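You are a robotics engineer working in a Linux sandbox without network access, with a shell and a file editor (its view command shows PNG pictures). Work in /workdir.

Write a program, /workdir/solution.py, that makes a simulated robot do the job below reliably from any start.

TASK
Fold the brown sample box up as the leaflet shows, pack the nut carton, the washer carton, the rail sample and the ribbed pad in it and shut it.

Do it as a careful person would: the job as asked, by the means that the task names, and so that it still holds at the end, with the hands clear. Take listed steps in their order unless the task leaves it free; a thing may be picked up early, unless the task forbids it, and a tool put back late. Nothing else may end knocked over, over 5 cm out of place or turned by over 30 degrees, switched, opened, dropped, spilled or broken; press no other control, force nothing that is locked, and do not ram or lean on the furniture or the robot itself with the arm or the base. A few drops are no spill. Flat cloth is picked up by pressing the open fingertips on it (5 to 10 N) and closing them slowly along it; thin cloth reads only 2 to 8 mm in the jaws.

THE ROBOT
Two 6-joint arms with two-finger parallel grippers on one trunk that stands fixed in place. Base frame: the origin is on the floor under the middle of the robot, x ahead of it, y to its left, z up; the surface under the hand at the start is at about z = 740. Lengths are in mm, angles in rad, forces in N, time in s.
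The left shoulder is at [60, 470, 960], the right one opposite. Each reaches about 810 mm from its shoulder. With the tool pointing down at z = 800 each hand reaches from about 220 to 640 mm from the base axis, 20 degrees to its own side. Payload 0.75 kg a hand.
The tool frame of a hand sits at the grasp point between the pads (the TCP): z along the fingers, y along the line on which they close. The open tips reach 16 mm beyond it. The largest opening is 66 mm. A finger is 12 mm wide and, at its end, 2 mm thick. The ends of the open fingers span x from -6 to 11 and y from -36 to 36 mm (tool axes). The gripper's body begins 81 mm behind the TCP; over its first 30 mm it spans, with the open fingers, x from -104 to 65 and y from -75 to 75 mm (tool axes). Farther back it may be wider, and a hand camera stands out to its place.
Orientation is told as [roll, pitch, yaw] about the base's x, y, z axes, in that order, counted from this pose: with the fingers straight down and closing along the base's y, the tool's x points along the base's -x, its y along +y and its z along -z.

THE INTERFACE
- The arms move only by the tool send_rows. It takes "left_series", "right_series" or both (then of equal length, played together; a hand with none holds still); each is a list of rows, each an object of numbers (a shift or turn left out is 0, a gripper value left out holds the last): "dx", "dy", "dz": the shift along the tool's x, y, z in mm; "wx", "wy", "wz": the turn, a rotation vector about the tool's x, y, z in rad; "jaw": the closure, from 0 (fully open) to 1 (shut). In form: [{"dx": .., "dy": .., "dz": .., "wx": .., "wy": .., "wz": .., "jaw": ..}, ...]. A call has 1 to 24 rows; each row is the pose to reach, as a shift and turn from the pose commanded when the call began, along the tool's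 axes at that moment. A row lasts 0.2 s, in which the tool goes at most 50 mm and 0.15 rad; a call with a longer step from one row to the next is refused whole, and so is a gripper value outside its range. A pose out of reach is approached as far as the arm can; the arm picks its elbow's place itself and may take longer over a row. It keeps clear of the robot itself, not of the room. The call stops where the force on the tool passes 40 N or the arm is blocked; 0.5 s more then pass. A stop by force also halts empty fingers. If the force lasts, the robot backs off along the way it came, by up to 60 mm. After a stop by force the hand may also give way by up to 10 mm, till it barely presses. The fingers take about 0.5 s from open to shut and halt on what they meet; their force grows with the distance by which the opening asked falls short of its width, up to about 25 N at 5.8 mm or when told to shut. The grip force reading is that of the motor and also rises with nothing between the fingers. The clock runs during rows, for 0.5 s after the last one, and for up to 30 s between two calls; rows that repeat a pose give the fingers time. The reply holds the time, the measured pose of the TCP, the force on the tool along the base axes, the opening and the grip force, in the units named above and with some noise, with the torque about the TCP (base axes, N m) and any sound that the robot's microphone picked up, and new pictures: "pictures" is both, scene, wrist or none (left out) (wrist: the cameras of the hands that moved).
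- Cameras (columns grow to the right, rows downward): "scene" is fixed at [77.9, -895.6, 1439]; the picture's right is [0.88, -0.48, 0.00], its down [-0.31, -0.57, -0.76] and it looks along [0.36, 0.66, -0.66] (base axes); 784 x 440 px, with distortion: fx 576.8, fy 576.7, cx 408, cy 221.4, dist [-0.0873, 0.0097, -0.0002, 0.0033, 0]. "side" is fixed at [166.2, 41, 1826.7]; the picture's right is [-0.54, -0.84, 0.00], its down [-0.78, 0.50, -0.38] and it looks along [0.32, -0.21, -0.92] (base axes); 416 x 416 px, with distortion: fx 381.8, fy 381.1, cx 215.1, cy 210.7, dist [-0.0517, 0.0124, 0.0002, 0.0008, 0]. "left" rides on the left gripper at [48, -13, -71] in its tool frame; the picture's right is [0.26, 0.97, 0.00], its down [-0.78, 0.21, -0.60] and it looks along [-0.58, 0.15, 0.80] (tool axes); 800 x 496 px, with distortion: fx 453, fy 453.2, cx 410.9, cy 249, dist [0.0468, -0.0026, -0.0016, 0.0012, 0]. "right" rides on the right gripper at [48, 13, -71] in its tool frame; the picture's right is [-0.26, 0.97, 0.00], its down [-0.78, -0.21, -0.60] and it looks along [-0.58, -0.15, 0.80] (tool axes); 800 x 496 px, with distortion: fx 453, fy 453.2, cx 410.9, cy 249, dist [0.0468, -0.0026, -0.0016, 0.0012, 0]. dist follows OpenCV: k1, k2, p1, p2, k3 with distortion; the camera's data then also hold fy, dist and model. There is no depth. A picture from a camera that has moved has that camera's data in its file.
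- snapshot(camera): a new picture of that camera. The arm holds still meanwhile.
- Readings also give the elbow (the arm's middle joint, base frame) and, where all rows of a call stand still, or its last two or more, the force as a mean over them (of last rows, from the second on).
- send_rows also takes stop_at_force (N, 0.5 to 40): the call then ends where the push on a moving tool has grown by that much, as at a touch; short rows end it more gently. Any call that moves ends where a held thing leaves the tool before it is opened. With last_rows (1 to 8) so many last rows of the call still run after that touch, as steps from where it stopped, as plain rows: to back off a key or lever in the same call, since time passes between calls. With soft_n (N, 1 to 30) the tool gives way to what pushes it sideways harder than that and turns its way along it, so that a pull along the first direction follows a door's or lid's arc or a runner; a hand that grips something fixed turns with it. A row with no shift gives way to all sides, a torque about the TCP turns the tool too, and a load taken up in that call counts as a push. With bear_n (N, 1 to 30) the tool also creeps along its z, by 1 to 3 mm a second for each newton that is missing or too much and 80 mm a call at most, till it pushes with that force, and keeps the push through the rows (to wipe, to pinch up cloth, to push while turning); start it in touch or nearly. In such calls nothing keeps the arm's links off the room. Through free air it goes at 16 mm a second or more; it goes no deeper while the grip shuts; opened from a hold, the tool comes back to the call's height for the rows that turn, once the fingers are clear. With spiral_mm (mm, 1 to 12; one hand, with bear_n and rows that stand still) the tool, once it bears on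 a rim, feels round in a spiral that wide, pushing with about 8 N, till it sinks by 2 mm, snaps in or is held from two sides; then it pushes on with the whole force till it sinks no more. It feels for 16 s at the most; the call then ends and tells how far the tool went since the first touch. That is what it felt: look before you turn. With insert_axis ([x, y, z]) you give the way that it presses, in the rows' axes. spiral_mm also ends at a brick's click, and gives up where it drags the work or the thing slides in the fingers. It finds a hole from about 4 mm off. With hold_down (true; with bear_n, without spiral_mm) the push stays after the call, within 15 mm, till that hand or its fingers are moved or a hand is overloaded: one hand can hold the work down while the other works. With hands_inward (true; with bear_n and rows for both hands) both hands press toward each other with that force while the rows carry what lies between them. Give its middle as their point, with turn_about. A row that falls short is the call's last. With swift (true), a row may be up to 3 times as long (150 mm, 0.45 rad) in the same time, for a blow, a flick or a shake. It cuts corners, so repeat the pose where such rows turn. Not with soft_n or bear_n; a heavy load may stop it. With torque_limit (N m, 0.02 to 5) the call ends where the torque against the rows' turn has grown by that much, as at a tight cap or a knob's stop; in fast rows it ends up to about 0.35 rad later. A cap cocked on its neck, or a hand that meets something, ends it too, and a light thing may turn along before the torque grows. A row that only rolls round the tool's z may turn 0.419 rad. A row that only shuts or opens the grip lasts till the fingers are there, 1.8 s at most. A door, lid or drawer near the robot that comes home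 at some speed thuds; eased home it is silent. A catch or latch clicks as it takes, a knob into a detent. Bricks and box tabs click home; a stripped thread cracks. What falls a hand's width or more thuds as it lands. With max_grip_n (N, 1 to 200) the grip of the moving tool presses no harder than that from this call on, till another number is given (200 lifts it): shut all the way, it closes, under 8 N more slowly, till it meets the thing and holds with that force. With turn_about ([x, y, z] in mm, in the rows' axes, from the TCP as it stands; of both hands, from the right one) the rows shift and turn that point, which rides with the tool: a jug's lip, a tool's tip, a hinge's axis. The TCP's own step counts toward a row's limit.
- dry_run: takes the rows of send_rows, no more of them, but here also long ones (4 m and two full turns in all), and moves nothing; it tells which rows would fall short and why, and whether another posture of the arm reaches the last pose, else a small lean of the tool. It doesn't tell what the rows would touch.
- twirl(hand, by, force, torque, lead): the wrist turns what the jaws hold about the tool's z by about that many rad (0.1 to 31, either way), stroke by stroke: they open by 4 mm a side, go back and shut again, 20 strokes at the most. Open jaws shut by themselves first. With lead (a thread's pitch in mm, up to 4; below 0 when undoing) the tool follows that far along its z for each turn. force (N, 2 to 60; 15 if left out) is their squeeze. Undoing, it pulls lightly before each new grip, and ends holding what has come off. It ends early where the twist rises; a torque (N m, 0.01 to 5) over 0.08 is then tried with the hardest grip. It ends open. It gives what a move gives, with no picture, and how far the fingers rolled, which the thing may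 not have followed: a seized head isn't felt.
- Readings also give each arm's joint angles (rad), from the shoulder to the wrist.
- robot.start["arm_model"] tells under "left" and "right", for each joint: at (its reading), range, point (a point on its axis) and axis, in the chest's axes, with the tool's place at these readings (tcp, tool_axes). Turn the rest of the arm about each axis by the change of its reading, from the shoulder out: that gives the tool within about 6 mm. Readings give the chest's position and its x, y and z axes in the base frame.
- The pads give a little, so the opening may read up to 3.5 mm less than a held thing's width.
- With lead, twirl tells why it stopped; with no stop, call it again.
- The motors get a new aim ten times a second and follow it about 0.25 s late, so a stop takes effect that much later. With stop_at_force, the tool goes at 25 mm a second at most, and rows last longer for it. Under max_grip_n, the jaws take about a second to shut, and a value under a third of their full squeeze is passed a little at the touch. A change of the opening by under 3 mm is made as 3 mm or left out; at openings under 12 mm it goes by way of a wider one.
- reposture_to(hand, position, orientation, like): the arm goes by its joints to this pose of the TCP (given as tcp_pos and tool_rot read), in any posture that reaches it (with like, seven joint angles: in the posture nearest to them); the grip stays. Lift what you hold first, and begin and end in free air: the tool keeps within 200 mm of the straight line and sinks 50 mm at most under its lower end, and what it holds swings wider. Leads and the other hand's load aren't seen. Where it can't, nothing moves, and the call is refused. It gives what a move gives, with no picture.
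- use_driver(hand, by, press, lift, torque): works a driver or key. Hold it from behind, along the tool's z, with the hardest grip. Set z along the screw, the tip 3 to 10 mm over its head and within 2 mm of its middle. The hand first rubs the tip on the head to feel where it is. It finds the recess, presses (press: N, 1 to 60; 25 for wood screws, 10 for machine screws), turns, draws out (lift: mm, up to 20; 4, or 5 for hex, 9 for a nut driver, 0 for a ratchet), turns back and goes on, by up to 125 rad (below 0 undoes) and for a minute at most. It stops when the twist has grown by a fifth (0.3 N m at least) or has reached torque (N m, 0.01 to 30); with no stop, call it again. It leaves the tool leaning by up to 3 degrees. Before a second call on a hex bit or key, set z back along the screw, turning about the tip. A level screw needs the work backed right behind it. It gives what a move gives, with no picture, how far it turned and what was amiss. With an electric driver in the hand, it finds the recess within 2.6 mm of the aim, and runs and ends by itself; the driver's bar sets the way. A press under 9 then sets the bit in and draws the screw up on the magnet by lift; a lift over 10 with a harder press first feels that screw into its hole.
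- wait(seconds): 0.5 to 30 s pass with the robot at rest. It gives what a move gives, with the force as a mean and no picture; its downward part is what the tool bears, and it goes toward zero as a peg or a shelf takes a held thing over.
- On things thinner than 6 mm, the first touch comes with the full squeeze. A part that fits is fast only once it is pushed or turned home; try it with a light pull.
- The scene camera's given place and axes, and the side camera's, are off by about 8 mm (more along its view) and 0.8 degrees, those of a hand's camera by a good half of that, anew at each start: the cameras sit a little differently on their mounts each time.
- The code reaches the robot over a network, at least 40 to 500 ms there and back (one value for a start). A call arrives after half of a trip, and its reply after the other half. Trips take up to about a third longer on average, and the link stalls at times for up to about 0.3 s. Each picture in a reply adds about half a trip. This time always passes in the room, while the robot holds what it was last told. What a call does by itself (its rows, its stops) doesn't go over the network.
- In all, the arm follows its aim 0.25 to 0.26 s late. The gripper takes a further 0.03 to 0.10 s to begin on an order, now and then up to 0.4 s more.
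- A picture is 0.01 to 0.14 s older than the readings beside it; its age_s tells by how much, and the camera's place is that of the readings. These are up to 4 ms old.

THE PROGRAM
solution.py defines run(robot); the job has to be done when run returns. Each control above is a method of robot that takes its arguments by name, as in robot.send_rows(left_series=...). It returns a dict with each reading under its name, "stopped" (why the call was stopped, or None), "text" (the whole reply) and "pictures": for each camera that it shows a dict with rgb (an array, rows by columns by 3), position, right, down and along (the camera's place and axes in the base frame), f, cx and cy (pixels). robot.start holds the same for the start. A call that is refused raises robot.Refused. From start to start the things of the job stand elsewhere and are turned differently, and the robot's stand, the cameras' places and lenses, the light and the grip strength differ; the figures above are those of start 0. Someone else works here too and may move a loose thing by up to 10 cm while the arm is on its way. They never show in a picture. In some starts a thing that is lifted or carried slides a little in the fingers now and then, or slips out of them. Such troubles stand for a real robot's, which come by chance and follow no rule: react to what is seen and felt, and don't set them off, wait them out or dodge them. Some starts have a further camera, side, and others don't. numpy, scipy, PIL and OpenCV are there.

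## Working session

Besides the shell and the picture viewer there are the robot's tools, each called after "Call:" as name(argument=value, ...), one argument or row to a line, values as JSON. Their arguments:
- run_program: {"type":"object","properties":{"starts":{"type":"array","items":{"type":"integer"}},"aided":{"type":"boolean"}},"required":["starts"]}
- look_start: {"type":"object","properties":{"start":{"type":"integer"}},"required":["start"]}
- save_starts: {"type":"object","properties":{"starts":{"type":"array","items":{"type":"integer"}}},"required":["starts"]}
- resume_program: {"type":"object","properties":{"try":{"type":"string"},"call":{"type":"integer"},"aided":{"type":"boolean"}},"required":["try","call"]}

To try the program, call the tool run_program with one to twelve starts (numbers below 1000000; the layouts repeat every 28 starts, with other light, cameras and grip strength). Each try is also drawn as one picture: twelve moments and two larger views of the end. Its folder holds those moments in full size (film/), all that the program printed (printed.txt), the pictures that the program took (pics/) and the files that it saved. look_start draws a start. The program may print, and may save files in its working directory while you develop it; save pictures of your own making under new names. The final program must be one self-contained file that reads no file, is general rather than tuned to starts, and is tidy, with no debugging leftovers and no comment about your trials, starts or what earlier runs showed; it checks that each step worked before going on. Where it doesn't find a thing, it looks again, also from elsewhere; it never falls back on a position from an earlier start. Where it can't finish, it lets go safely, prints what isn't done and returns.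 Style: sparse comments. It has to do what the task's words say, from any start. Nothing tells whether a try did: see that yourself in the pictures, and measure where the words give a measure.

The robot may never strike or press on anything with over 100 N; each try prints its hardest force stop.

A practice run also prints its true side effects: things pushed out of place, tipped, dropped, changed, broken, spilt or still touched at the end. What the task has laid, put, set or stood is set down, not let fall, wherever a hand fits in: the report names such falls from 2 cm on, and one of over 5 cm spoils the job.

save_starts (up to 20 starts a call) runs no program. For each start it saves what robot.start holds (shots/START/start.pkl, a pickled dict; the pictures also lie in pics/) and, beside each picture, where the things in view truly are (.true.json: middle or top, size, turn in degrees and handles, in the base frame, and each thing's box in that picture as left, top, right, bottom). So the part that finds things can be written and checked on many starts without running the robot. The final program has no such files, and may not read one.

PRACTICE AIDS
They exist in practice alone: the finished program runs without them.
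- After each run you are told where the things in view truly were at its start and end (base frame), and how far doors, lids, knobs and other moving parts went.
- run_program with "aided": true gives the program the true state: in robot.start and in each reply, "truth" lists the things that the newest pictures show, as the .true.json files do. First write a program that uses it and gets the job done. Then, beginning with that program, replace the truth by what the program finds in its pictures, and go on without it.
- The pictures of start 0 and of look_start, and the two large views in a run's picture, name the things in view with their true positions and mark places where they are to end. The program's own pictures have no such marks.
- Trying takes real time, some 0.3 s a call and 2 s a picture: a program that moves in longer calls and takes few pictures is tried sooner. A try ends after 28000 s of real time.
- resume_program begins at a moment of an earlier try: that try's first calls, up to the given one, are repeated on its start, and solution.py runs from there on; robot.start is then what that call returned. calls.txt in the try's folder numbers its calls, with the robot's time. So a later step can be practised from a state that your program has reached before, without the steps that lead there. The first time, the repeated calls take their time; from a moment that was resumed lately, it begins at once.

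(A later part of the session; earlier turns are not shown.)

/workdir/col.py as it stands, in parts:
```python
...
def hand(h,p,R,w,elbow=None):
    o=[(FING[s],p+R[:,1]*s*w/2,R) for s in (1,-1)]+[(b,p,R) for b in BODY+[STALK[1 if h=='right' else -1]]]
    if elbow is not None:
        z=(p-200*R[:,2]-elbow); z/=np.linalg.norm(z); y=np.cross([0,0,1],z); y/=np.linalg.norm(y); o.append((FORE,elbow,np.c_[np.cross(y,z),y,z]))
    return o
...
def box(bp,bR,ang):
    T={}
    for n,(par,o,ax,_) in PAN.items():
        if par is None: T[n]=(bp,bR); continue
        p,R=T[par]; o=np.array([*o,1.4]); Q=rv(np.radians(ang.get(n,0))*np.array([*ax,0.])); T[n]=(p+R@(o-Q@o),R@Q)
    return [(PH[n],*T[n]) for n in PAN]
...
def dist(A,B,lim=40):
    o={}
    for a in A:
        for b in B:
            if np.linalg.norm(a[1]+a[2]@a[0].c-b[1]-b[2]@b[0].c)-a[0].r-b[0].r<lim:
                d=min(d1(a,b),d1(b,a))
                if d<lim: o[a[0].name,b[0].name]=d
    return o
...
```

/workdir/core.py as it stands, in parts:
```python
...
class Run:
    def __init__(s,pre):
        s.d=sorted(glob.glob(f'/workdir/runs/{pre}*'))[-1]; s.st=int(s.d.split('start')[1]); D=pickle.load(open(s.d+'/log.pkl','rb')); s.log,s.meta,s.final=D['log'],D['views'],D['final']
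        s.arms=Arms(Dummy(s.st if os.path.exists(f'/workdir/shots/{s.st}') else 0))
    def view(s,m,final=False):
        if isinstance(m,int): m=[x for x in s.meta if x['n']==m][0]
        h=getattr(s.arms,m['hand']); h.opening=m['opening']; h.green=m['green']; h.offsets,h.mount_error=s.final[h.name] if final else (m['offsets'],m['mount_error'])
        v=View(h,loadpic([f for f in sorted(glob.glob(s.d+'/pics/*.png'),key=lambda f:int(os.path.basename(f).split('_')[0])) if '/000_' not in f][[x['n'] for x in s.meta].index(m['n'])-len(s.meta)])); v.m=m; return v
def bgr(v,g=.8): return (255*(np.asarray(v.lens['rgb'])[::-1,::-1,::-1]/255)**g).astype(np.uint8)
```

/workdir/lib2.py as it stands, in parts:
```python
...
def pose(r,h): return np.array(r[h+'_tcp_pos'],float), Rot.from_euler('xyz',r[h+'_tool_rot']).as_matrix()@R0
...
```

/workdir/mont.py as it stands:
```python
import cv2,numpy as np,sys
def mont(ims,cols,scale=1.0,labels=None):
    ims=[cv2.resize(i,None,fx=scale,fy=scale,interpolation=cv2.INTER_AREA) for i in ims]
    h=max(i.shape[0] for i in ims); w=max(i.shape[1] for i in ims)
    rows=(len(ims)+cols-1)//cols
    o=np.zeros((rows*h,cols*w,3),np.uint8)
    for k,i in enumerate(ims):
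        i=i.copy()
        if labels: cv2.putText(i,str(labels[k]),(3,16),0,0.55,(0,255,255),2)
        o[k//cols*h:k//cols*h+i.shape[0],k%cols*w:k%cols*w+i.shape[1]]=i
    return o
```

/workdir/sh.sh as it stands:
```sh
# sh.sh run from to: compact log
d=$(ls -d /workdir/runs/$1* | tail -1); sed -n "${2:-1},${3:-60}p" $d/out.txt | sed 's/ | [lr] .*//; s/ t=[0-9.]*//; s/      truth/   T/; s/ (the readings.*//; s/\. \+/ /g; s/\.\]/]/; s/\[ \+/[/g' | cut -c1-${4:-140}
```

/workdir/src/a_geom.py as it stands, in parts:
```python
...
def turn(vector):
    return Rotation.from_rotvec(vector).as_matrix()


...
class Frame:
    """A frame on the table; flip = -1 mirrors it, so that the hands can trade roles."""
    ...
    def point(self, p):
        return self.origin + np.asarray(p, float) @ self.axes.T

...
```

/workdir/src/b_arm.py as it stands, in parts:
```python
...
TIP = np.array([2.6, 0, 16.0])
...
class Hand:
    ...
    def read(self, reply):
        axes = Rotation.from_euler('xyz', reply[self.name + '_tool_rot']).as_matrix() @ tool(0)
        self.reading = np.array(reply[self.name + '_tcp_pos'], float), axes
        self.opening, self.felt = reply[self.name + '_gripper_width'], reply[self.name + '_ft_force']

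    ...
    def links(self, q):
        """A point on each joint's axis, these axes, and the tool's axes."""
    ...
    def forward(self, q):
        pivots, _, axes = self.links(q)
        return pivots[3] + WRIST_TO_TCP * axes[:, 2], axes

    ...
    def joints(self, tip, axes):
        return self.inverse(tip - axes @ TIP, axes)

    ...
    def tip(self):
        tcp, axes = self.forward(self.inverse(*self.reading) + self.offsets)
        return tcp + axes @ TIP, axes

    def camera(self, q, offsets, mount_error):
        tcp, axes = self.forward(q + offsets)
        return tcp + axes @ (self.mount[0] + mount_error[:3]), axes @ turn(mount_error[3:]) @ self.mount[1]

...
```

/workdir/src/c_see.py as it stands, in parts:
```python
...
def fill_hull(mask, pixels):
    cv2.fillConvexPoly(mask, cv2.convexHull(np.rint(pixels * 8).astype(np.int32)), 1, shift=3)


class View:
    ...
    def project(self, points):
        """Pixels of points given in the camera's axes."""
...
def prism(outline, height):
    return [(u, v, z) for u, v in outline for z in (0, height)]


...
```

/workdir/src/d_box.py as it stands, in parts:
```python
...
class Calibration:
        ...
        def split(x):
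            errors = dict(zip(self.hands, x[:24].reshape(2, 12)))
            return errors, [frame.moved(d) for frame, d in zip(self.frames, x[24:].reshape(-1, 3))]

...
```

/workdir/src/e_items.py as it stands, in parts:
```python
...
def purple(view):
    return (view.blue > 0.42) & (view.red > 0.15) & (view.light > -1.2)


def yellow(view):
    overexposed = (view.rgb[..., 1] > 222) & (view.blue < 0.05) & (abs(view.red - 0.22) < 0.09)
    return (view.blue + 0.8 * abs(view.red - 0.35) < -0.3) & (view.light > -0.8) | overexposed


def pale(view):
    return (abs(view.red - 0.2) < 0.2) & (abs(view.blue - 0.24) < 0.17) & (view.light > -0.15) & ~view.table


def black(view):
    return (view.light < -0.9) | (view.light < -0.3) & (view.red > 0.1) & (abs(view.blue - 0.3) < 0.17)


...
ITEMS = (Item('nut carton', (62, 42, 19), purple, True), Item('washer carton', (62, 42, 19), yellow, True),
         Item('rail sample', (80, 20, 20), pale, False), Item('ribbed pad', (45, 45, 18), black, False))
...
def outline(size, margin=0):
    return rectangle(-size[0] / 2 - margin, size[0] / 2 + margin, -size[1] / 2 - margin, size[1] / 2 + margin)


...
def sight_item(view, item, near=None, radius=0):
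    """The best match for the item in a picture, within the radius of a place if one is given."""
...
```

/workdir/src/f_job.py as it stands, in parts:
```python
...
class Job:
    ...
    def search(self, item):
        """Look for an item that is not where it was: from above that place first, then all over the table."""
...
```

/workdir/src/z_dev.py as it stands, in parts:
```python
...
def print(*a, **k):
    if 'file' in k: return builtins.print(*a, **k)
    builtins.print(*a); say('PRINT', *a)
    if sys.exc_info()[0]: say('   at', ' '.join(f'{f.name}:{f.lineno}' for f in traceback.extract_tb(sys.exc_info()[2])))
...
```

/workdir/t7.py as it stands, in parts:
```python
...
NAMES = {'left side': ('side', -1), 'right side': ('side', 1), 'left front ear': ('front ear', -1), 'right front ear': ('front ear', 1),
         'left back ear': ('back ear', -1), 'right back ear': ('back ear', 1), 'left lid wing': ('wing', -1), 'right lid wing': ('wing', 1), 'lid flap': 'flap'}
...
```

```bash
cd /workdir && sed -n '/^STEP 8/,/^STEP 9/p' runs/060_start117/out.txt | sed 's/ t=[0-9.]*//; s/      truth/   T/; s/\. \+/ /g; s/\.\]/]/; s/\[ \+/[/g' | grep -v "set_down\|grip" | cut -c1-150; cat t7.py t13.py
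```

```text
STEP 8 pack the washer carton 323
#324 travel:1006 r [368 -301 170] lag [1.6 0.3 0.3] w65.6
#325 approach:1036 l [429 290 226] lag [-5.7 -1.5  0.1] w65.9
#327 travel:1006 l [497 310 102] lag [-2.7 -1.3 -1.3] w65.9
SEE 328 washer carton [563.9 312 ] 2 (62, 42, 19) 2.86 [564.0, 310.0, 749.0] 1.0
#329 approach:1040 l [522 310 48] lag [-3.1 -2.8 -2.5] w65.9
SEE 330 washer carton False [564.0, 310.0, 749.0] 1.0
#331 travel:1006 l [459 345 250] lag [-0.8 -1.5 -0.1] w65.9
SEE 332 washer carton [564.4 312.2] 2 (62, 42, 19) 2.85 [564.0, 310.0, 749.0] 1.0
#333 approach:1036 l [459 345 250] lag [-0.6 -1.5  0 ] w65.9
#334 travel:1006 l [499 310 102] lag [-3.6 -2.4 -1 ] w65.9
SEE 335 washer carton [564.1 311.8] 2 (62, 42, 19) 2.84 [564.0, 310.0, 749.0] 1.0
#336 approach:1040 l [522 310 48] lag [-3.2 -2.3 -1.8] w65.9
SEE 337 washer carton False [564.0, 310.0, 749.0] 1.0
#338 travel:1006 l [459 345 250] lag [-0.7  0 0.5] w65.9
SEE 339 washer carton [564.4 312.1] 2 (62, 42, 19) 2.86 [564.0, 310.0, 749.0] 1.0
#340 approach:1036 l [459 345 250] lag [-0.5 -0.1  0.7] w65.9
#341 travel:1006 l [499 310 102] lag [-2.2 -2.3 -2.6] w65.9
SEE 342 washer carton [563.9 312.2] 3 (62, 42, 19) 2.74 [564.0, 310.0, 749.0] 1.0
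#343 approach:1040 l [522 310 48] lag [-3.5 -3 -3.4] w65.9
SEE 344 washer carton False [564.0, 310.0, 749.0] 1.0
#345 travel:1006 l [459 345 250] lag [-1.5 -0.4 -2.1] w65.9
SEE 346 washer carton [564.9 312.3] 2 (62, 42, 19) 2.86 [564.0, 310.0, 749.0] 1.0
#347 approach:1036 l [459 345 250] lag [-1.4 -0.4 -1.9] w65.9
#348 travel:1006 l [499 310 102] lag [-3.2 -2.7 -2.1] w65.9
SEE 349 washer carton [563.6 311.9] 2 (62, 42, 19) 2.83 [564.0, 310.0, 749.0] 1.0
#350 approach:1040 l [521 310 48] lag [-3.3 -3.3 -3.4] w65.9
SEE 351 washer carton False [564.0, 310.0, 749.0] 1.0
#352 travel:1006 l [459 345 250] lag [-1.4 -0.2 -1.8] w65.9
SEE 353 washer carton [564.6 312.2] 2 (62, 42, 19) 2.85 [564.0, 310.0, 749.0] 1.0
#354 approach:1036 l [459 345 250] lag [-1.3 -0.2 -1.6] w65.9
#355 travel:1006 l [499 310 102] lag [-3.1 -2.9 -1.4] w65.9
SEE 356 washer carton [564.2 311.7] 2 (62, 42, 19) 2.86 [564.0, 310.0, 749.0] 1.0
#357 approach:1040 l [522 310 48] lag [-4.7 -2.8 -3.4] w65.9
SEE 358 washer carton False [564.0, 310.0, 749.0] 1.0
#359 travel:1006 l [459 345 250] lag [-2 -0.9 -1.2] w65.9
SEE 360 washer carton [564.8 312.2] 2 (62, 42, 19) 2.85 [564.0, 310.0, 749.0] 1.0
#361 approach:1036 l [459 345 250] lag [-1.8 -0.9 -1.1] w65.9
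#362 travel:1006 l [499 310 102] lag [-1.1 -3.4 -3 ] w65.9
SEE 363 washer carton [564.2 312.3] 2 (62, 42, 19) 2.76 [564.0, 310.0, 749.0] 1.0
#364 approach:1040 l [522 310 48] lag [-1.9 -1 -1.5] w65.9
SEE 365 washer carton [563 308.8] -5 (62, 42, 19) 2.57 [564.0, 310.0, 749.0] 1.0
   T washer [565, 304, 750] 2/0
   T washer [566, 305, 787] 2/0
   T washer [364, -13, 946] -99/1
   T washer [363, -11, 832] -99/1
#370 travel:1006 l [366 -5 89] lag [-1.4  2.3 -3 ] w41.0
   T washer [364, -9, 782] -99/1
   T washer [365, -9, 766] -99/1
   T washer [364, -7, 753] -100/1
   T washer [364, -7, 752] -99/0
#376 travel:1006 l [426 286 226] lag [-1 0.9 -1.7] w51.0
#377 rise:896 r [368 -301 170] lag [1.5 -1 3 ] w65.6
#378 look:972 r [-46 -22 130] lag [0.7 -1.7 -1.8] w65.6
LOOK 379 [405.6 -42.2] -9.1 back ear1=84/90
SEE 379 washer carton [366.4  -2.3] 81 (62, 42, 19) 2.89 [364.0, -7.0, 752.0] -99.0
STEP 9 pack the rail sample 379
# overlay of the true/estimated box model on logged views: t7.py run:n ...
from core import *
NAMES = {'left side': ('side', -1), 'right side': ('side', 1), 'left front ear': ('front ear', -1), 'right front ear': ('front ear', 1),
         'left back ear': ('back ear', -1), 'right back ear': ('back ear', 1), 'left lid wing': ('wing', -1), 'right lid wing': ('wing', 1), 'lid flap': 'flap'}
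def true_angles(m):
    fl=m['box'][3]; A=dict.fromkeys(PANELS,0.)
    for k,v in m['things'].items():
        if 'now' in v and k.startswith('brown'):
            n=NAMES.get(k[17:],k[17:]); A[(n[0],n[1]*fl) if isinstance(n,tuple) else n]=v['now']
    return A
def draw(v,frame,ang,im,c=(0,0,255)):
    p=BOX.placed(in_camera(v.camera(),frame,panel_poses(ang)))[0]; px=v.project(p[p[:,2]>20])
    for x,y in px: cv2.circle(im,(int(799-x),int(495-y)),1,c,-1)
    return im
if __name__=='__main__':
    ims=[]
    for a in sys.argv[1:]:
        r,n,*o=a.split(':'); R=Run(r); v=R.view(int(n)); im=bgr(v).copy()
        if o: draw(v,Frame(*v.m['box']),true_angles(v.m),im)
        ims.append(cv2.resize(im,(600,372),interpolation=cv2.INTER_AREA))
    while len(ims)%2: ims.append(ims[0]*0)
    cv2.imwrite('v/m.png',np.vstack([np.hstack(ims[i:i+2]) for i in range(0,len(ims),2)]))
import re
src=''.join(open(f).read() for f in sorted(__import__('glob').glob('/workdir/src/[a-y]_*.py')))
import core
from core import *
fb=src[src.index('def fit_block'):src.index('def sight_item')].replace("    return Sighting(","    TERMS.append((round(float(filled),2),round(float(apart),2),round(float(shown),2)))\n    return Sighting(")
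core.TERMS=[]; exec(fb,vars(core))
for pre in sys.argv[1:]:
    r=Run(pre)
    for m in r.meta:
        if m['by'].split(':')[0] not in ('approach','follow','search','look','pack'): continue
        v=r.view(m); tip=v.hand.forward(v.q)[0]
        it=min(ITEMS,key=lambda i:norm(np.array(m['things'].get(i.name,{'centre':[0,0]})['centre'][:2])-tip[:2]-60*v.hand.forward(v.q)[1][:2,2])); T=m['things'][it.name]
        if m['by'].startswith('look') : continue
        core.TERMS.clear(); s=sight_item(v,it,np.array([*T['centre'][:2],740.]),60)
        print(pre[:3],m['n'],it.name[:4],m['by'][:6],s and (s.frame.pose[:2]-T['centre'][:2]).round(),s and round(wrap(np.degrees(s.frame.pose[2])-T['yaw'],90 if it.size[0]==45 else 180)),core.TERMS)
```

```bash
cd /workdir && python3 t7.py 060_start117:330 060_start117:365 060_start112:322 060_start112:324; python3 t13.py 060_start117 | grep "wash" | head -12
```

```text
060 44 wash follow [-0.  2.] 1 [(0.93, 0.96, 1.0)]
060 46 wash follow [-1.  3.] 1 [(0.97, 0.76, 1.0)]
060 58 wash follow [-0.  3.] 2 [(0.83, 0.95, 1.0)]
060 60 wash follow [-1.  4.] 2 [(0.98, 0.65, 1.0)]
060 328 wash follow [-0.  2.] 1 [(0.91, 0.94, 1.0)]
060 330 wash follow None None [(1.0, 0.57, 1.0)]
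060 332 wash search [0. 2.] 1 [(0.99, 0.86, 1.0)]
060 335 wash follow [0. 2.] 1 [(0.9, 0.94, 1.0)]
060 337 wash follow None None [(1.0, 0.58, 1.0)]
060 339 wash search [0. 2.] 1 [(0.99, 0.87, 1.0)]
060 342 wash follow [-0.  2.] 2 [(0.8, 0.94, 1.0)]
060 344 wash follow None None [(1.0, 0.5, 1.0)]
```

View /workdir/v/m.png

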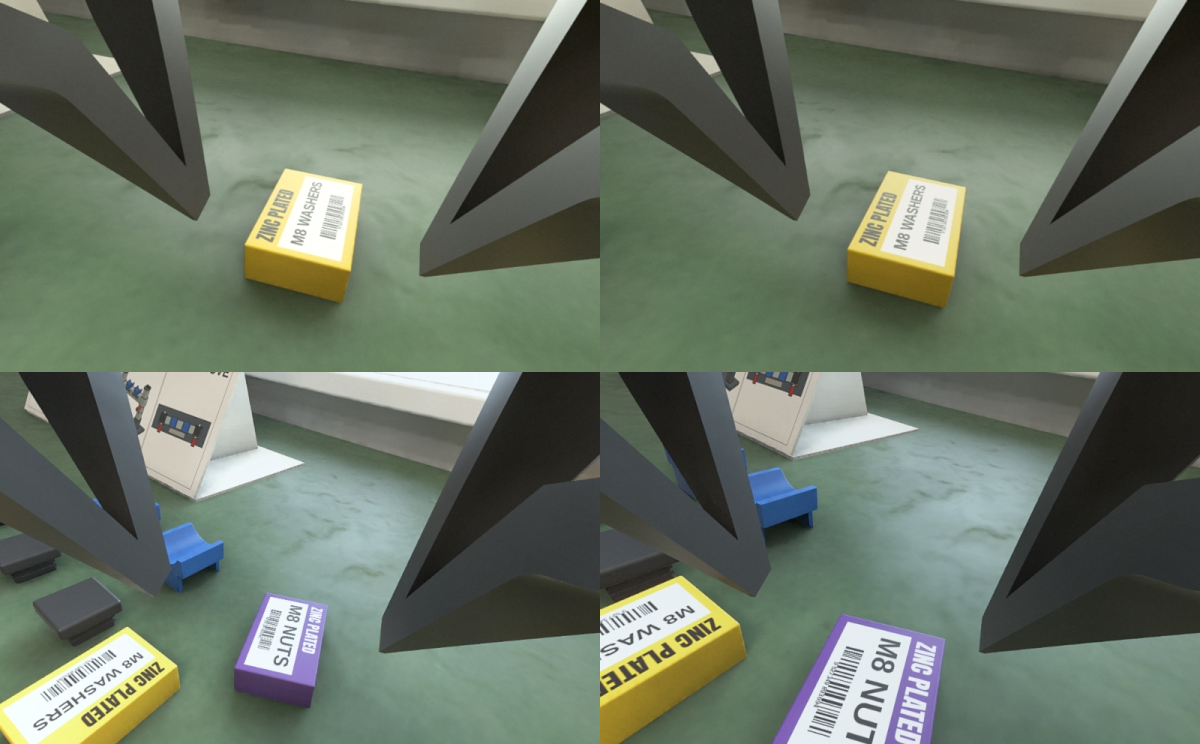

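```bash
cd /workdir && cat > t19.py <<'E'
from core import *
ims=[]
for a in sys.argv[1:]:
    r,n=a.split(':'); R=Run(r); v=R.view(int(n)); im=bgr(v).copy(); m=np.zeros_like(im)
    for mask,c in ((v.table,(60,140,60)),(v.card,(80,130,180)),(pale(v),(255,255,255)),(yellow(v),(0,230,230)),(purple(v),(200,60,160)),(black(v)&v.clear,(90,0,0))): m[mask[::-1,::-1]]=c
    ims+= [cv2.resize(x,(500,310),interpolation=cv2.INTER_AREA) for x in (im,m)]
    print(a,v.hand.green.round(2))
    if len(sys.argv)<4:
      for (x,y) in ((340,220),(420,200),(300,180),(500,330),(440,290),(200,420)): print((x,y),[round(float(c[495-y,799-x]),2) for c in (v.red,v.blue,v.light)])
cv2.imwrite('v/m.png',np.vstack([np.hstack(ims[i:i+2]) for i in range(0,len(ims),2)]))
E
python3 t19.py 060_start117:330 060_start112:322
```

```text
060_start117:330 [-0.21 -0.31  4.73]
(340, 220) [0.1, 0.16, 0.29]
(420, 200) [0.1, 0.17, 0.34]
(300, 180) [0.1, 0.17, 0.28]
(500, 330) [0.07, 0.13, 0.18]
(440, 290) [0.2, 0.27, 0.75]
(200, 420) [-0.04, -0.03, -0.04]
060_start112:322 [-0.24 -0.18  4.78]
(340, 220) [-0.0, 0.04, 0.13]
(420, 200) [0.06, 0.15, 0.32]
(300, 180) [-0.01, -0.0, 0.12]
(500, 330) [0.02, 0.11, 0.23]
(440, 290) [0.05, 0.15, 0.29]
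(200, 420) [0.33, -0.79, 0.53]
```

View /workdir/v/m.png

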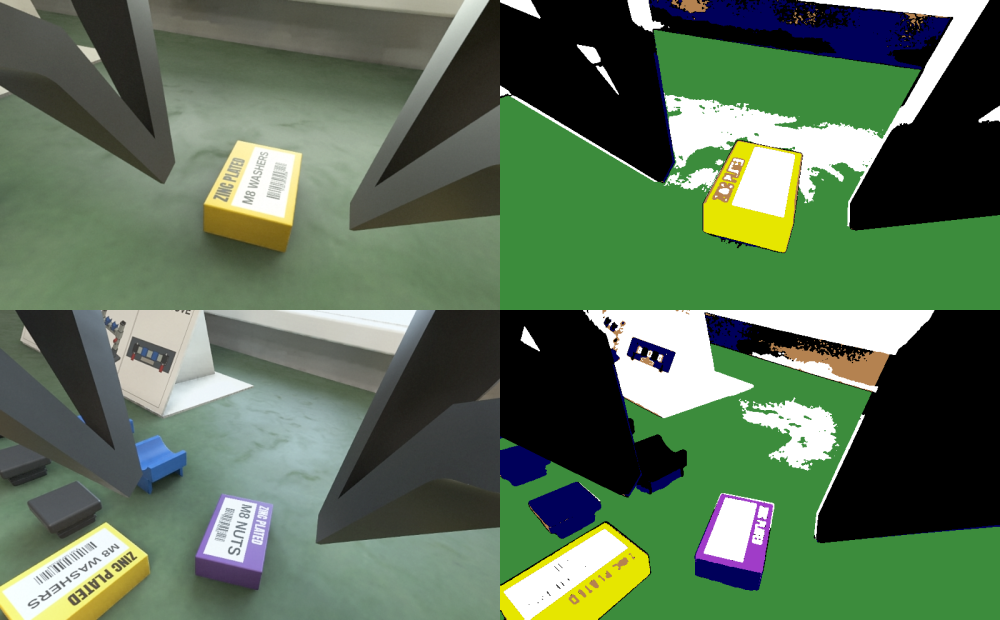

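```bash
cd /workdir && cat core.py | head -60; cat > t20.py <<'E'
from core import *
it=ITEMS[2]
for pre in sys.argv[1:]:
  for d in sorted(glob.glob('/workdir/runs/'+pre+'*')):
    r=Run(d.split('/')[-1]); o=[]
    for m in r.meta:
        if m['by'].split(':')[0] not in ('follow','search'): continue
        T=m['things'].get(it.name)
        v=None
        h=r.view(m); tip=h.hand.forward(h.q)[0]
        if norm(tip[:2]-T['centre'][:2])>110 or T['centre'][2]>751: continue
        v=h; s=sight_item(v,it,np.array([*T['centre'][:2],740.]),60)
        if not s: o.append(f"{m['n']} NONE"); continue
        place,axes=v.camera()
        def drawn(mg):
            k=np.zeros(v.size,np.uint8); fill_hull(k,v.project((s.frame.point(np.array(prism(outline(it.size,mg),20)))-place)@axes)); return (k>0)&v.clear
        a=drawn(-2); ring=drawn(25)&~drawn(4); x=v.red+v.blue
        o.append(f"{m['n']} {s.score:.2f} rail{np.percentile(x[a],[10,50]).round(2)} L{np.percentile(v.light[a],[10,50]).round(1)} ring{np.percentile(x[ring],[50,95]).round(2)} L{np.percentile(v.light[ring],95):.1f}")
    print(d[-8:],v and v.hand.green[:2].sum().round(2),' | '.join(o[-2:]).replace('0.','.'))
E
python3 t20.py 056 057 060
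```

```text
import glob,json,pickle,sys,time,os
exec(''.join(open(f).read() for f in sorted(glob.glob('/workdir/src/[a-y]_*.py'))))
from mont import mont
np.set_printoptions(precision=2,suppress=True,linewidth=200)
def loadpic(path):
    c=json.load(open(path[:-4]+'.json')); c['rgb']=cv2.imread(path)[:,:,::-1].copy(); return c
class Dummy:
    def __init__(s,st): s.start=pickle.load(open(f'/workdir/shots/{st}/start.pkl','rb'))
def classes(v):
    im=v.rgb[...,::-1].astype(np.uint8).copy(); o=im.copy()
    o[v.table]=(0,160,0); o[v.card]=(0,120,220); o[~v.clear]=o[~v.clear]//2+np.array([90,0,0],np.uint8)
    return o[::-1,::-1]
class Run:
    def __init__(s,pre):
        s.d=sorted(glob.glob(f'/workdir/runs/{pre}*'))[-1]; s.st=int(s.d.split('start')[1]); D=pickle.load(open(s.d+'/log.pkl','rb')); s.log,s.meta,s.final=D['log'],D['views'],D['final']
        s.arms=Arms(Dummy(s.st if os.path.exists(f'/workdir/shots/{s.st}') else 0))
    def view(s,m,final=False):
        if isinstance(m,int): m=[x for x in s.meta if x['n']==m][0]
        h=getattr(s.arms,m['hand']); h.opening=m['opening']; h.green=m['green']; h.offsets,h.mount_error=s.final[h.name] if final else (m['offsets'],m['mount_error'])
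        v=View(h,loadpic([f for f in sorted(glob.glob(s.d+'/pics/*.png'),key=lambda f:int(os.path.basename(f).split('_')[0])) if '/000_' not in f][[x['n'] for x in s.meta].index(m['n'])-len(s.meta)])); v.m=m; return v
def bgr(v,g=.8): return (255*(np.asarray(v.lens['rgb'])[::-1,::-1,::-1]/255)**g).astype(np.uint8)
start118 None 333 2.75 rail[.2  .35] L[-.7  .1] ring[-.04  .01] L.0 | 335 2.71 rail[.16 .33] L[-.7  . ] ring[-.04  .01] L.0
start123 None 390 2.77 rail[.28 .37] L[-.6  .3] ring[-.02  .04] L.1 | 392 2.80 rail[.25 .37] L[-.4  .3] ring[-.02  .04] L.1
start131 None 355 2.85 rail[.27 .36] L[-.5  .4] ring[-.02  .03] L.1 | 357 2.85 rail[.21 .35] L[-.3  .4] ring[-.02  .04] L.1
start132 None 396 2.85 rail[.27 .36] L[-.5  .5] ring[.   .05] L-.0 | 398 2.83 rail[.26 .36] L[-.4  .5] ring[-.    .06] L.0
start112 None 
start113 None 353 2.85 rail[.25 .37] L[-.5  .5] ring[.01 .04] L.1 | 355 2.89 rail[.25 .36] L[-.3  .5] ring[.   .04] L.2
start114 None 334 2.94 rail[.27 .37] L[-.7  .4] ring[-.01  .03] L.0 | 336 2.86 rail[.27 .37] L[-.4  .3] ring[-.    .04] L.0
start130 None 317 2.84 rail[.27 .4 ] L[-.5  .5] ring[-.01  .06] L.1 | 319 2.87 rail[.27 .39] L[-.3  .4] ring[-.02  .15] L.1
start137 None 
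start138 None 359 2.88 rail[.29 .39] L[-.5  .6] ring[.   .04] L.1 | 361 2.89 rail[.28 .38] L[-.3  .6] ring[-.    .04] L.1
start112 None 387 2.84 rail[.3  .39] L[-.7  .4] ring[.   .04] L.1 | 389 2.83 rail[.28 .39] L[-.5  .4] ring[.   .03] L.1
start116 None 395 2.85 rail[.26 .35] L[-.4  .5] ring[-.    .07] L.1 | 397 2.89 rail[.26 .35] L[-.2  .6] ring[.02 .12] L.1
start117 None 382 2.77 rail[.3  .39] L[-.5  .4] ring[.   .15] L-.0 | 384 2.84 rail[.31 .39] L[-.3  .4] ring[.01 .2 ] L.0
start119 None 333 2.77 rail[.26 .38] L[-.9  .2] ring[-.01  .07] L-.0 | 335 2.78 rail[.26 .37] L[-.8  .1] ring[-.    .06] L.0
start120 None 312 2.85 rail[.24 .39] L[-.3  .4] ring[.03 .1 ] L.1 | 314 2.87 rail[.26 .41] L[-.1  .4] ring[.04 .15] L.1
start137 None 341 2.86 rail[.22 .4 ] L[-.7  .7] ring[-.    .04] L.1 | 343 2.87 rail[.22 .38] L[-.5  .7] ring[.   .05] L.1
```

```bash
cd /workdir && cat > t21.py <<'E'
# clearances at call ends: t21.py run from to
from core import *
import col
from t7 import NAMES
R=Run(sys.argv[1]); a,b=int(sys.argv[2]),int(sys.argv[3]); D=pickle.load(open(R.d+'/log.pkl','rb')); S=D['states'][max(k for k in D['states'] if k<=a)]; box=Frame(*S['box']); ang={}
INV={v:k for k,v in NAMES.items()}
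for n,r in enumerate(R.log[:b]):
    t=r.get('truth'); t=(t['things'] if isinstance(t,dict) else t) or []
    for x in t:
        if 'now' in x and x['name'].startswith('brown'): ang[x['name'][17:]]=x['now']
    if n+1<a or 'left_tcp_pos' not in r: continue
    ax=box.axes*[1,box.flip,1] if box.flip==1 else turn((box.pose[2]+np.pi)*Z)
    B=col.box(box.origin,ax,ang); H={}; o=[]
    for h in R.arms.hands:
        h.offsets=R.final[h.name][0]; h.read(r); p,Rm=h.tip(); q=h.joints(p,Rm); H[h]=col.hand(h.name,p-Rm@TIP,Rm,h.opening,h.links(q)[0][2])
        d=col.dist(H[h],B,15); o+=[f"{h.name[0]}:{k[0]}/{k[1]}={v:.0f}" for k,v in sorted(d.items(),key=lambda x:x[1])[:4]]
    print(n+1,' '.join(o))
print({k:round(v) for k,v in ang.items()})
E
python3 t21.py 060_start112 319 358 | grep -v "^[0-9]* $"
```

```text
321 l:finger-/lid flap=-1 l:stalk/lid flap=7
323 l:rail/lid flap=0 l:finger-/lid flap=2 l:stalk/lid flap=3 l:finger-/lid=4
333 l:mount/lid flap=10
334 l:mount/lid flap=11
339 l:finger+/right side=14 l:finger+/right back ear=14
340 l:finger+/right side=11 l:finger+/right back ear=14
341 l:finger+/right side=7 l:finger+/right back ear=14
350 r:finger-/right side=-2 r:finger+/wall top=8 r:finger+/inner wall=8 r:finger-/wall top=9
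352 r:finger-/right side=-8 r:stalk/inner wall=-7 r:stalk/wall top=-6 r:stalk/front wall=-1
353 r:stalk/inner wall=-7 r:stalk/wall top=-6 r:finger-/right side=-3 r:stalk/front wall=-1
354 r:finger-/right side=9
356 r:finger-/right side=13
357 r:finger-/right side=10
358 r:finger-/right side=5 r:finger+/floor=6 r:finger-/floor=7
{'left lid wing': 94, 'lid flap': 57, 'lid': 0, 'left back ear': 88, 'back wall': 28, 'left front ear': 90, 'left side': 89, 'right lid wing': 93, 'front wall': 90, 'wall top': 81, 'right back ear': 87, 'inner wall': 98, 'right front ear': 90, 'right side': 91}
```

```bash
cd /workdir && sed -n '/^STEP 6/,/^STEP 7/p' runs/060_start112/out.txt | sed 's/ t=[0-9.]*//; s/      truth/   T/; s/\. \+/ /g; s/\.\]/]/; s/\[ \+/[/g' | cut -c1-150 | tail -22; python3 - <<'E'
import pickle
D=pickle.load(open('/workdir/runs/060_start112/log.pkl','rb')); print(D['states'][318]['box'])
for n in (317,321,323): print(n,D['log'][n-1].get('left_tcp_pos'),D['log'][n-1].get('left_tool_rot'),[(x['name'][17:],x['centre'],x.get('now')) for x in D['log'][n-1]['truth']['things'] if 'lid' in x['name'] or 'back wall' in x['name']])
E
```

```text
#300 hold:1291 r [0 -15 4] lag [1.5 -2 -0.4] w49.6
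#301 bear_down:900 r [406 -49 4] lag [1.2 -2.1 -0.6] w49.6
#302 look:972 l [20 240 212] lag [-0.3  0 4 ] w63.9
LOOK 303 [409.4 -33.2] -8.5 
#304 raise_lid:1471 l [0 312 14] lag [-1.7 -3.1  0.5] w63.9
#305 raise_lid:1472 l [0 284 5] lag [-1.1 -1.8  0.7] w63.9
#306 touch:904 l [-0 276 0] lag [-0.6 -2.9 -1.1] w63.6
   T lid=3
#307 raise_lid:1474 l [0 266 -1] lag [-1.2 -11 2.3] w64.3 | r [-1 -16 4.] lag [1.6 -1.8 -0.6] w49.6
#308 raise_lid:1475 l [-0 250 6] lag [0.2 -3 -0.1] w63.9 | r [-1 -16 4.] lag [1.5 -1.9 -0.7] w49.6
   T wall top=81, lid=11, back wall=68
   T lid=16, back wall=90
#310 raise_lid:1476 l [0 43 165] lag [1.1 1.9 0.5] w63.9
   T right back ear=90, back wall=36
#312 raise_lid:1477 l [0 330 226] lag [0.5  1.5 -1.9] w63.9
#313 look:972 l [20 240 212] lag [0.1  0.3 -1.1] w63.9
LOOK 314 [409.9 -32 ] -8.5 back wall=37/36? lid=0/16? back ear1=84/90
#315 rise:896 r [406 -49 101] lag [1.8 -1.8 -2.4] w49.6
   T lid=1
#317 look:972 r [-20 -160 210] lag [-0.9 -0.8 -1.8] w64.6
LOOK 318 [409.9 -31.3] -8.5 back ear1=84/90
STEP 7 pack the nut carton 318
(np.float64(409.90302385825476), np.float64(-31.298570351964514), np.float64(-0.14771526549700514), 1)Traceback (most recent call last):
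  File "<stdin>", line 3, in <module>
TypeError: list indices must be integers or slices, not str
```

```bash
cd /workdir && python3 - <<'E'
import pickle
D=pickle.load(open('/workdir/runs/060_start112/log.pkl','rb'))
for n in (317,320,321,323): print(n,D['log'][n-1].get('left_tcp_pos'),D['log'][n-1].get('left_tool_rot'),[(x['name'][17:],x['centre'],x.get('now')) for x in D['log'][n-1]['truth'] if 'lid' in x['name'] or 'back wall' in x['name']])
E
python3 t7.py 060_start112:318:o 060_start112:326:o
```

```text
317 [475.6, 215.6, 971.6] [-0.028, 0.639, 1.419] [('lid flap', [448.0, 196.0, 875.0], 57.0), ('lid', [441.0, 141.0, 813.0], 1.2), ('right lid wing', [530.0, 120.0, 829.0], 93.3), ('left lid wing', [350.0, 145.0, 829.0], 94.5), ('back wall', [430.0, 65.0, 756.0], 35.8)]
320 [475.8, 215.5, 971.6] [-0.028, 0.639, 1.417] [('lid flap', [448.0, 196.0, 875.0], 57.0), ('lid', [441.0, 141.0, 813.0], 1.2), ('right lid wing', [530.0, 120.0, 829.0], 93.3), ('left lid wing', [350.0, 145.0, 829.0], 94.5), ('back wall', [430.0, 65.0, 756.0], 35.8)]
321 [524.1, 259.0, 855.4] [-0.028, -0.304, 0.457] [('lid flap', [449.0, 197.0, 871.0], 57.3), ('right lid wing', [530.0, 119.0, 827.0], 93.3), ('lid', [441.0, 140.0, 810.0], 1.0), ('left lid wing', [350.0, 146.0, 827.0], 94.5), ('back wall', [430.0, 63.0, 755.0], 34.3)]
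323 [545.1, 271.4, 803.4] [-0.023, -0.299, 0.499] [('lid flap', [456.0, 193.0, 861.0], 57.5), ('right lid wing', [532.0, 109.0, 821.0], 93.3), ('lid', [444.0, 134.0, 804.0], 0.5)]
```

View /workdir/v/m.png

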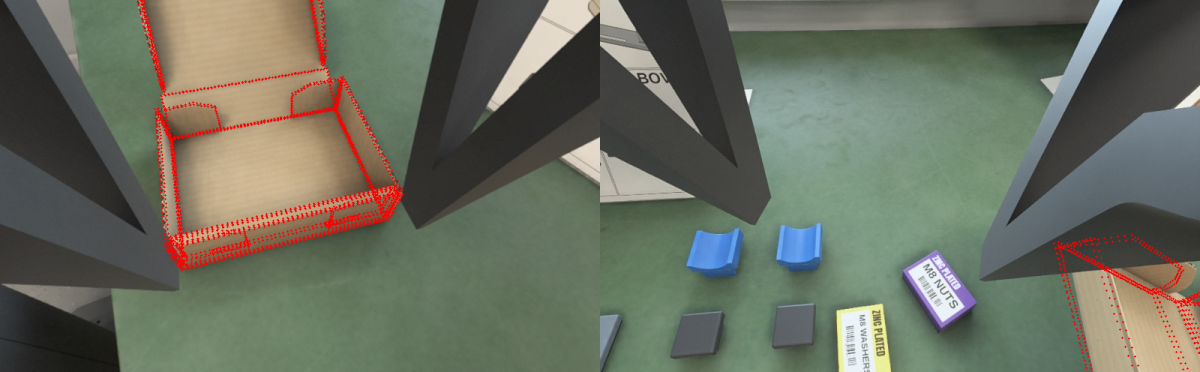

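```bash
cd /workdir && cl() { sed 's/ t=[0-9.]*//; s/      truth/   T/; s/\. \+/ /g; s/\.\]/]/; s/\[ \+/[/g' | cut -c1-${1:-150}; }; sed -n '/^#279/,/^STEP 8/p' runs/057_start130/out.txt | cl; echo; sed -n '/^#21 /,/^#34 /p' runs/056_start132/out.txt | cl
```

```text
#279 approach:1030 l [387 428 48] lag [0.4 -3.1  0.9] w66.1
SEE 280 nut carton [376.7 386.7] 77 (62, 42, 19) 2.93 [370.0, 394.0, 749.0] -102.0
#281 grip:1054 l [377 387 8] lag [0 -3.9 -0.6] w66.1
   T nut [371, 394, 749] -102/0
#282 grip:1055 l [377 387 8] lag [-0.3 -3.8 -1.1] w41.2
   T nut [371, 395, 788] -102/0
#283 grip:1059 l [377 387 46] lag [-0.5 -3.2 -0.8] w41.2
   T nut [460, 23, 968] -95/9
   T nut [465, -3, 831] -94/10
#285 travel:996 l [466 -18 90] lag [-0.7  1.2 -0.9] w41.2
   T box [414, -37, 741] -7/0, nut [465, -10, 787] -92/14, right back ear=99
#286 set_down:1073 l [465 -22 39] lag [-0.6 -2.2  5.4] w41.4
   T nut [463, -7, 765] -91/20, right back ear=92
#287 set_down:1075 l [465 -22 23] lag [-2.4  0.3 -2.2] w41.2
   T box [417, -41, 741] -7/0, nut [466, -11, 763] -91/18
#288 set_down:1076 l [465 -22 13] lag [1.2 -3.8  7 ] w41.2
   T nut [467, -10, 752] -92/0
#289 set_down:1077 l [465 -22 13] lag [0.4 -1.8  0.4] w51.3
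#290 set_down:1080 l [465 -22 83] lag [-1.2 -1.6  1.9] w51.3
#291 travel:996 l [430 287 226] lag [-1 0.7  0.2] w51.3
#292 rise:886 r [381 -302 170] lag [-3.4 -1.3 -4.6] w65.7
#293 look:962 r [46 -23 130] lag [-1.3 -0.7 -0.2] w65.7
LOOK 294 [418.5 -49.6] -7.1 
SEE 294 nut carton [469.9 -16.5] 88 (62, 42, 19) 2.81 [467.0, -10.0, 752.0] -92.0
STEP 8 pack the washer carton 294

#21 approach:1028 l [470 301 248] lag [-0.4  0.1 -1.2] w66.1
#22 travel:998 l [662 383 76] lag [-1.6 -1.4 -4.5] w66.1
SEE 23 nut carton [693.3 301.8] 101 (62, 42, 19) 2.90 [701.0, 294.0, 749.0] -84.0
   T nut [655, 305, 750] -84/0
#24 approach:1032 l [670 349 34] lag [-2.9 -3.7 -4.3] w66.1
   T nut [645, 307, 749] -84/0
SEE 25 nut carton [643.8 311.8] 93 (62, 42, 19) 2.60 [645.0, 307.0, 749.0] -84.0
   T nut [611, 316, 749] -91/0
#26 approach:1028 l [670 349 34] lag [-2.9 -3.7 -4.4] w66.1
#27 travel:998 l [639 378 101] lag [0.2 -1.7 -3.6] w66.1
SEE 28 nut carton [608 319.5] 90 (62, 42, 19) 2.78 [611.0, 316.0, 749.0] -91.0
#29 approach:1028 l [639 378 101] lag [0.2 -1.7 -3.6] w66.1
#30 travel:998 l [608 385 102] lag [-1.5 -2.6 -6.2] w66.1
SEE 31 nut carton [607.5 320 ] 90 (62, 42, 19) 2.91 [611.0, 316.0, 749.0] -91.0
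#32 approach:1032 l [608 362 48] lag [-0.3 -3.8 -3.1] w66.1
SEE 33 nut carton [608 320] 89 (62, 42, 19) 2.86 [611.0, 316.0, 749.0] -91.0
#34 rise:888 l [608 362 151] lag [-0.5 -2.3 -0.5] w66.1
```

```bash
cd /workdir && cl() { sed 's/ t=[0-9.]*//; s/      truth/   T/; s/\. \+/ /g; s/\.\]/]/; s/\[ \+/[/g; s/, \(nut\|washer\|rail\|ribbed\) \[[^]]*\] [-0-9]*\/[0-9]*//g' | cut -c1-${1:-170}; }; sed -n '/^STEP 11/,$p' runs/060_start116/out.txt | cl
```

```text
STEP 11 shut the lid 426
#427 look:972 r [-20 -160 210] lag [-0.7 -0.5 -1.4] w65.5
LOOK 428 [415.8 -43 ] -7.0 
#430 tuck_lid:1501 l [-0 235 69] lag [-2 -1.7  1.4] w51.1 | r [-0 -70 59.] lag [-0.4 -1.7 -3.7] w59.7
#431 tuck_lid:1503 r [-0 -70 53] lag [-0.2 -1.7  0.1] w59.7
#432 bear_down:900 r [407 -113 53] lag [-0.2 -0.8 -0.1] w59.7
   T box [417, -42, 741] -7/0, lid=12, back wall=90
   T lid=26
#434 tuck_lid:1505 l [-0 35 127] lag [1.4 1.8 2.1] w51.1
   T lid=48
#435 tuck_lid:1506 l [0 29 89] lag [0.2 0.5 2.8] w51.1
   T box [417, -43, 741] -7/0
#436 tuck_lid:1507 r [-0 -130 150] lag [0.4 -1.7 -1.2] w41.3
   T lid=52
#437 tuck_lid:1509 l [0 26 86] lag [0.2 0.1 3 ] w51.1
   T box [424, -33, 741] -5/0, lid=60
   T lid=62
#439 tuck_lid:1510 r [0 -29 112] lag [0 0.3 0.3] w38.2
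#440 tuck_lid:1511 l [0 100 40] lag [-2.1  0.8 -0.4] w51.1
   T box [424, -44, 741] -7/0, lid=60
#441 tuck_lid:1512 l [-0 81 40] lag [-0.7  0.5  1.1] w51.1
   T lid flap=75, lid=64
#442 tuck_lid:1514 r [0 -32 106] lag [1.6 -1.9 -0.9] w35.5 | l [-0 81 40.] lag [-0.1  0.4  1 ] w51.1
   T box [424, -45, 741] -6/0, lid flap=92, lid=67
#443 tuck_lid:1514 r [-0 -35 101] lag [1.6 -1.7 -1.9] w32.8 | l [-0 81 40.] lag [0.5 -0.3  1 ] w51.1
   T nut [475, -16, 752] -94/0, lid flap=102, lid=72
#444 tuck_lid:1514 r [0 -39 93] lag [1.6 -2.4 -2.6] w30.0 | l [-0 81 40.] lag [0.7 -0.7  1.3] w51.1
   T ribbed [377, -77, 752] 83/0, lid=76
#445 tuck_lid:1514 r [0 -42 83] lag [1.3 -1.8 -2.6] w30.0 | l [-0 81 40.] lag [0.8 -0.8  1.2] w51.1
   T lid=79
#446 tuck_lid:1514 r [0 -44 74] lag [1.4 -0.9 -1.4] w30.4 | l [-0 81 40.] lag [0.8 -0.8  1.1] w51.1
   T box [423, -50, 741] -7/0, lid flap=92, back wall=87, lid=83
#447 tuck_lid:1515 r [-0 -44 74] lag [-0.8  0.2 -1.4] w47.6 | l [-0 81 40.] lag [-0.6 -2.3  1 ] w51.1
   T lid flap=87, back wall=89, lid=93, right back ear=92
#448 shut:1525 r [0 -46 51] lag [-1 -3.6 -4.9] w47.6
#450 shut:1528 l [-0 250 152] lag [-0 -0.6  0.9] w51.1
   T lid flap=85, lid=95
#451 rise:896 r [407 -112 110] lag [0.6 -1.2 -1.5] w47.6
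   T back wall=88
#452 look:972 r [-20 -160 210] lag [0 -1.7 -2.1] w65.9
LOOK 453 [421.4 -51.1] -7.4 back wall=88/88? lid=94/95?
PRINT done 962.5
```

```bash
cd /workdir && python3 - <<'E'
import glob,re,numpy as np
for d in sorted(glob.glob('runs/05[67]*')+glob.glob('runs/060*')):
    L=[l for l in open(d+'/out.txt') if ' set_down:' in l]; o=[]
    for i in range(0,len(L),5):
        m=re.search(r'([lr]) \[(.*?)\] lag \[(.*?)\] w(\S+)',L[i+2]); o.append(f"{m[1]}{float(m[3].split()[2]):.0f}/{np.hypot(*map(float,m[3].split()[:2])):.0f}")
    print(d[-8:],' '.join(o))
E
```

```text
start118 l-2/1 r-1/3 l-2/2 l-1/1 r2/1 r-3/2
start123 l1/2 l-3/5 r-2/2 r-1/3 l3/2 l-2/1 r-2/2 r-4/2
start131 l1/2 l-0/2 l-1/1 l-0/1 r-2/2 r-2/1
start132 l-0/4 l2/1 l-1/2 r-0/1 r-1/3
start112 l-0/3 l3/2
start113 l-2/3 r-4/3 l1/1 l-3/3 r-5/2 r-3/1
start114 l-0/4 l2/1 l-2/1 r-1/2 r-2/2
start130 l-1/5 l7/4 l-1/1 r-2/1 r-2/2
start137 l-1/3 l-1/2
start138 l-1/4 l1/1 l-3/4 r-5/3 r-2/2
start112 l-1/4 l1/3 l11/7 r-1/4 l-0/2 r-6/3 r-2/3
start116 l1/2 l3/1 l-1/2 r-1/3 r-1/3
start117 l-0/5 l-1/3 l2/1 l-4/3 r-2/1 r2/1
start119 l-1/2 r-2/3 l2/1 l-0/1 r-2/1 r-3/1
start120 l3/1 l-2/2 r-3/2 r-1/1
start137 l-2/3 l-0/2 l3/2 l-2/1 r-3/1 r1/1
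```

```bash
cd /workdir; ls; wc -l src/*.py; cat build.sh
```

```text
__pycache__
ang.py
build.sh
cal.pkl
col.py
colstat.py
core.py
cover.py
dbg1.py
dev.py
drift.py
e1.py
exp.py
exp_a.py
exp_b.py
fake.py
fake2.py
fakephys.py
fitcal.py
fitcal2.py
fitcal3.py
fitfing.py
fitout.py
fk_all.sh
fk_sum.py
fl.py
forces.py
geo0.py
kf2.py
kfit.py
kin.py
lag.py
lag2.py
lag3.py
last.png
last.sh
lay.py
lf.py
lib0.py
lib1.py
lib2.py
lk.sh
log.pkl
mont.py
mv.py
out.sh
out.txt
pics
resume.py
runs
scan1.py
sh.sh
shots
show.py
solution.py
src
src_bak1
src_bak2
src_bak3
src_bak4
start0
t1.py
t10.py
t11.py
t12.py
t13.py
t14.py
t15.py
t16.py
t17.py
t18.py
t19.py
t2.py
t20.py
t21.py
t3.py
t4.py
t5.py
t6.py
t7.py
t8.py
t9.py
util.py
v
vis.py
vis2.py
x1.py
   96 src/a_geom.py
  228 src/b_arm.py
  163 src/c_see.py
  206 src/d_box.py
  134 src/e_items.py
  458 src/f_job.py
  301 src/g_fold.py
   87 src/z_dev.py
   23 src/zz_exp.py
 1696 total
cat /workdir/src/[a-y]_*.py /workdir/src/z_dev.py /workdir/src/zz_exp.py > /workdir/solution.py; python3 -m py_compile /workdir/solution.py
```

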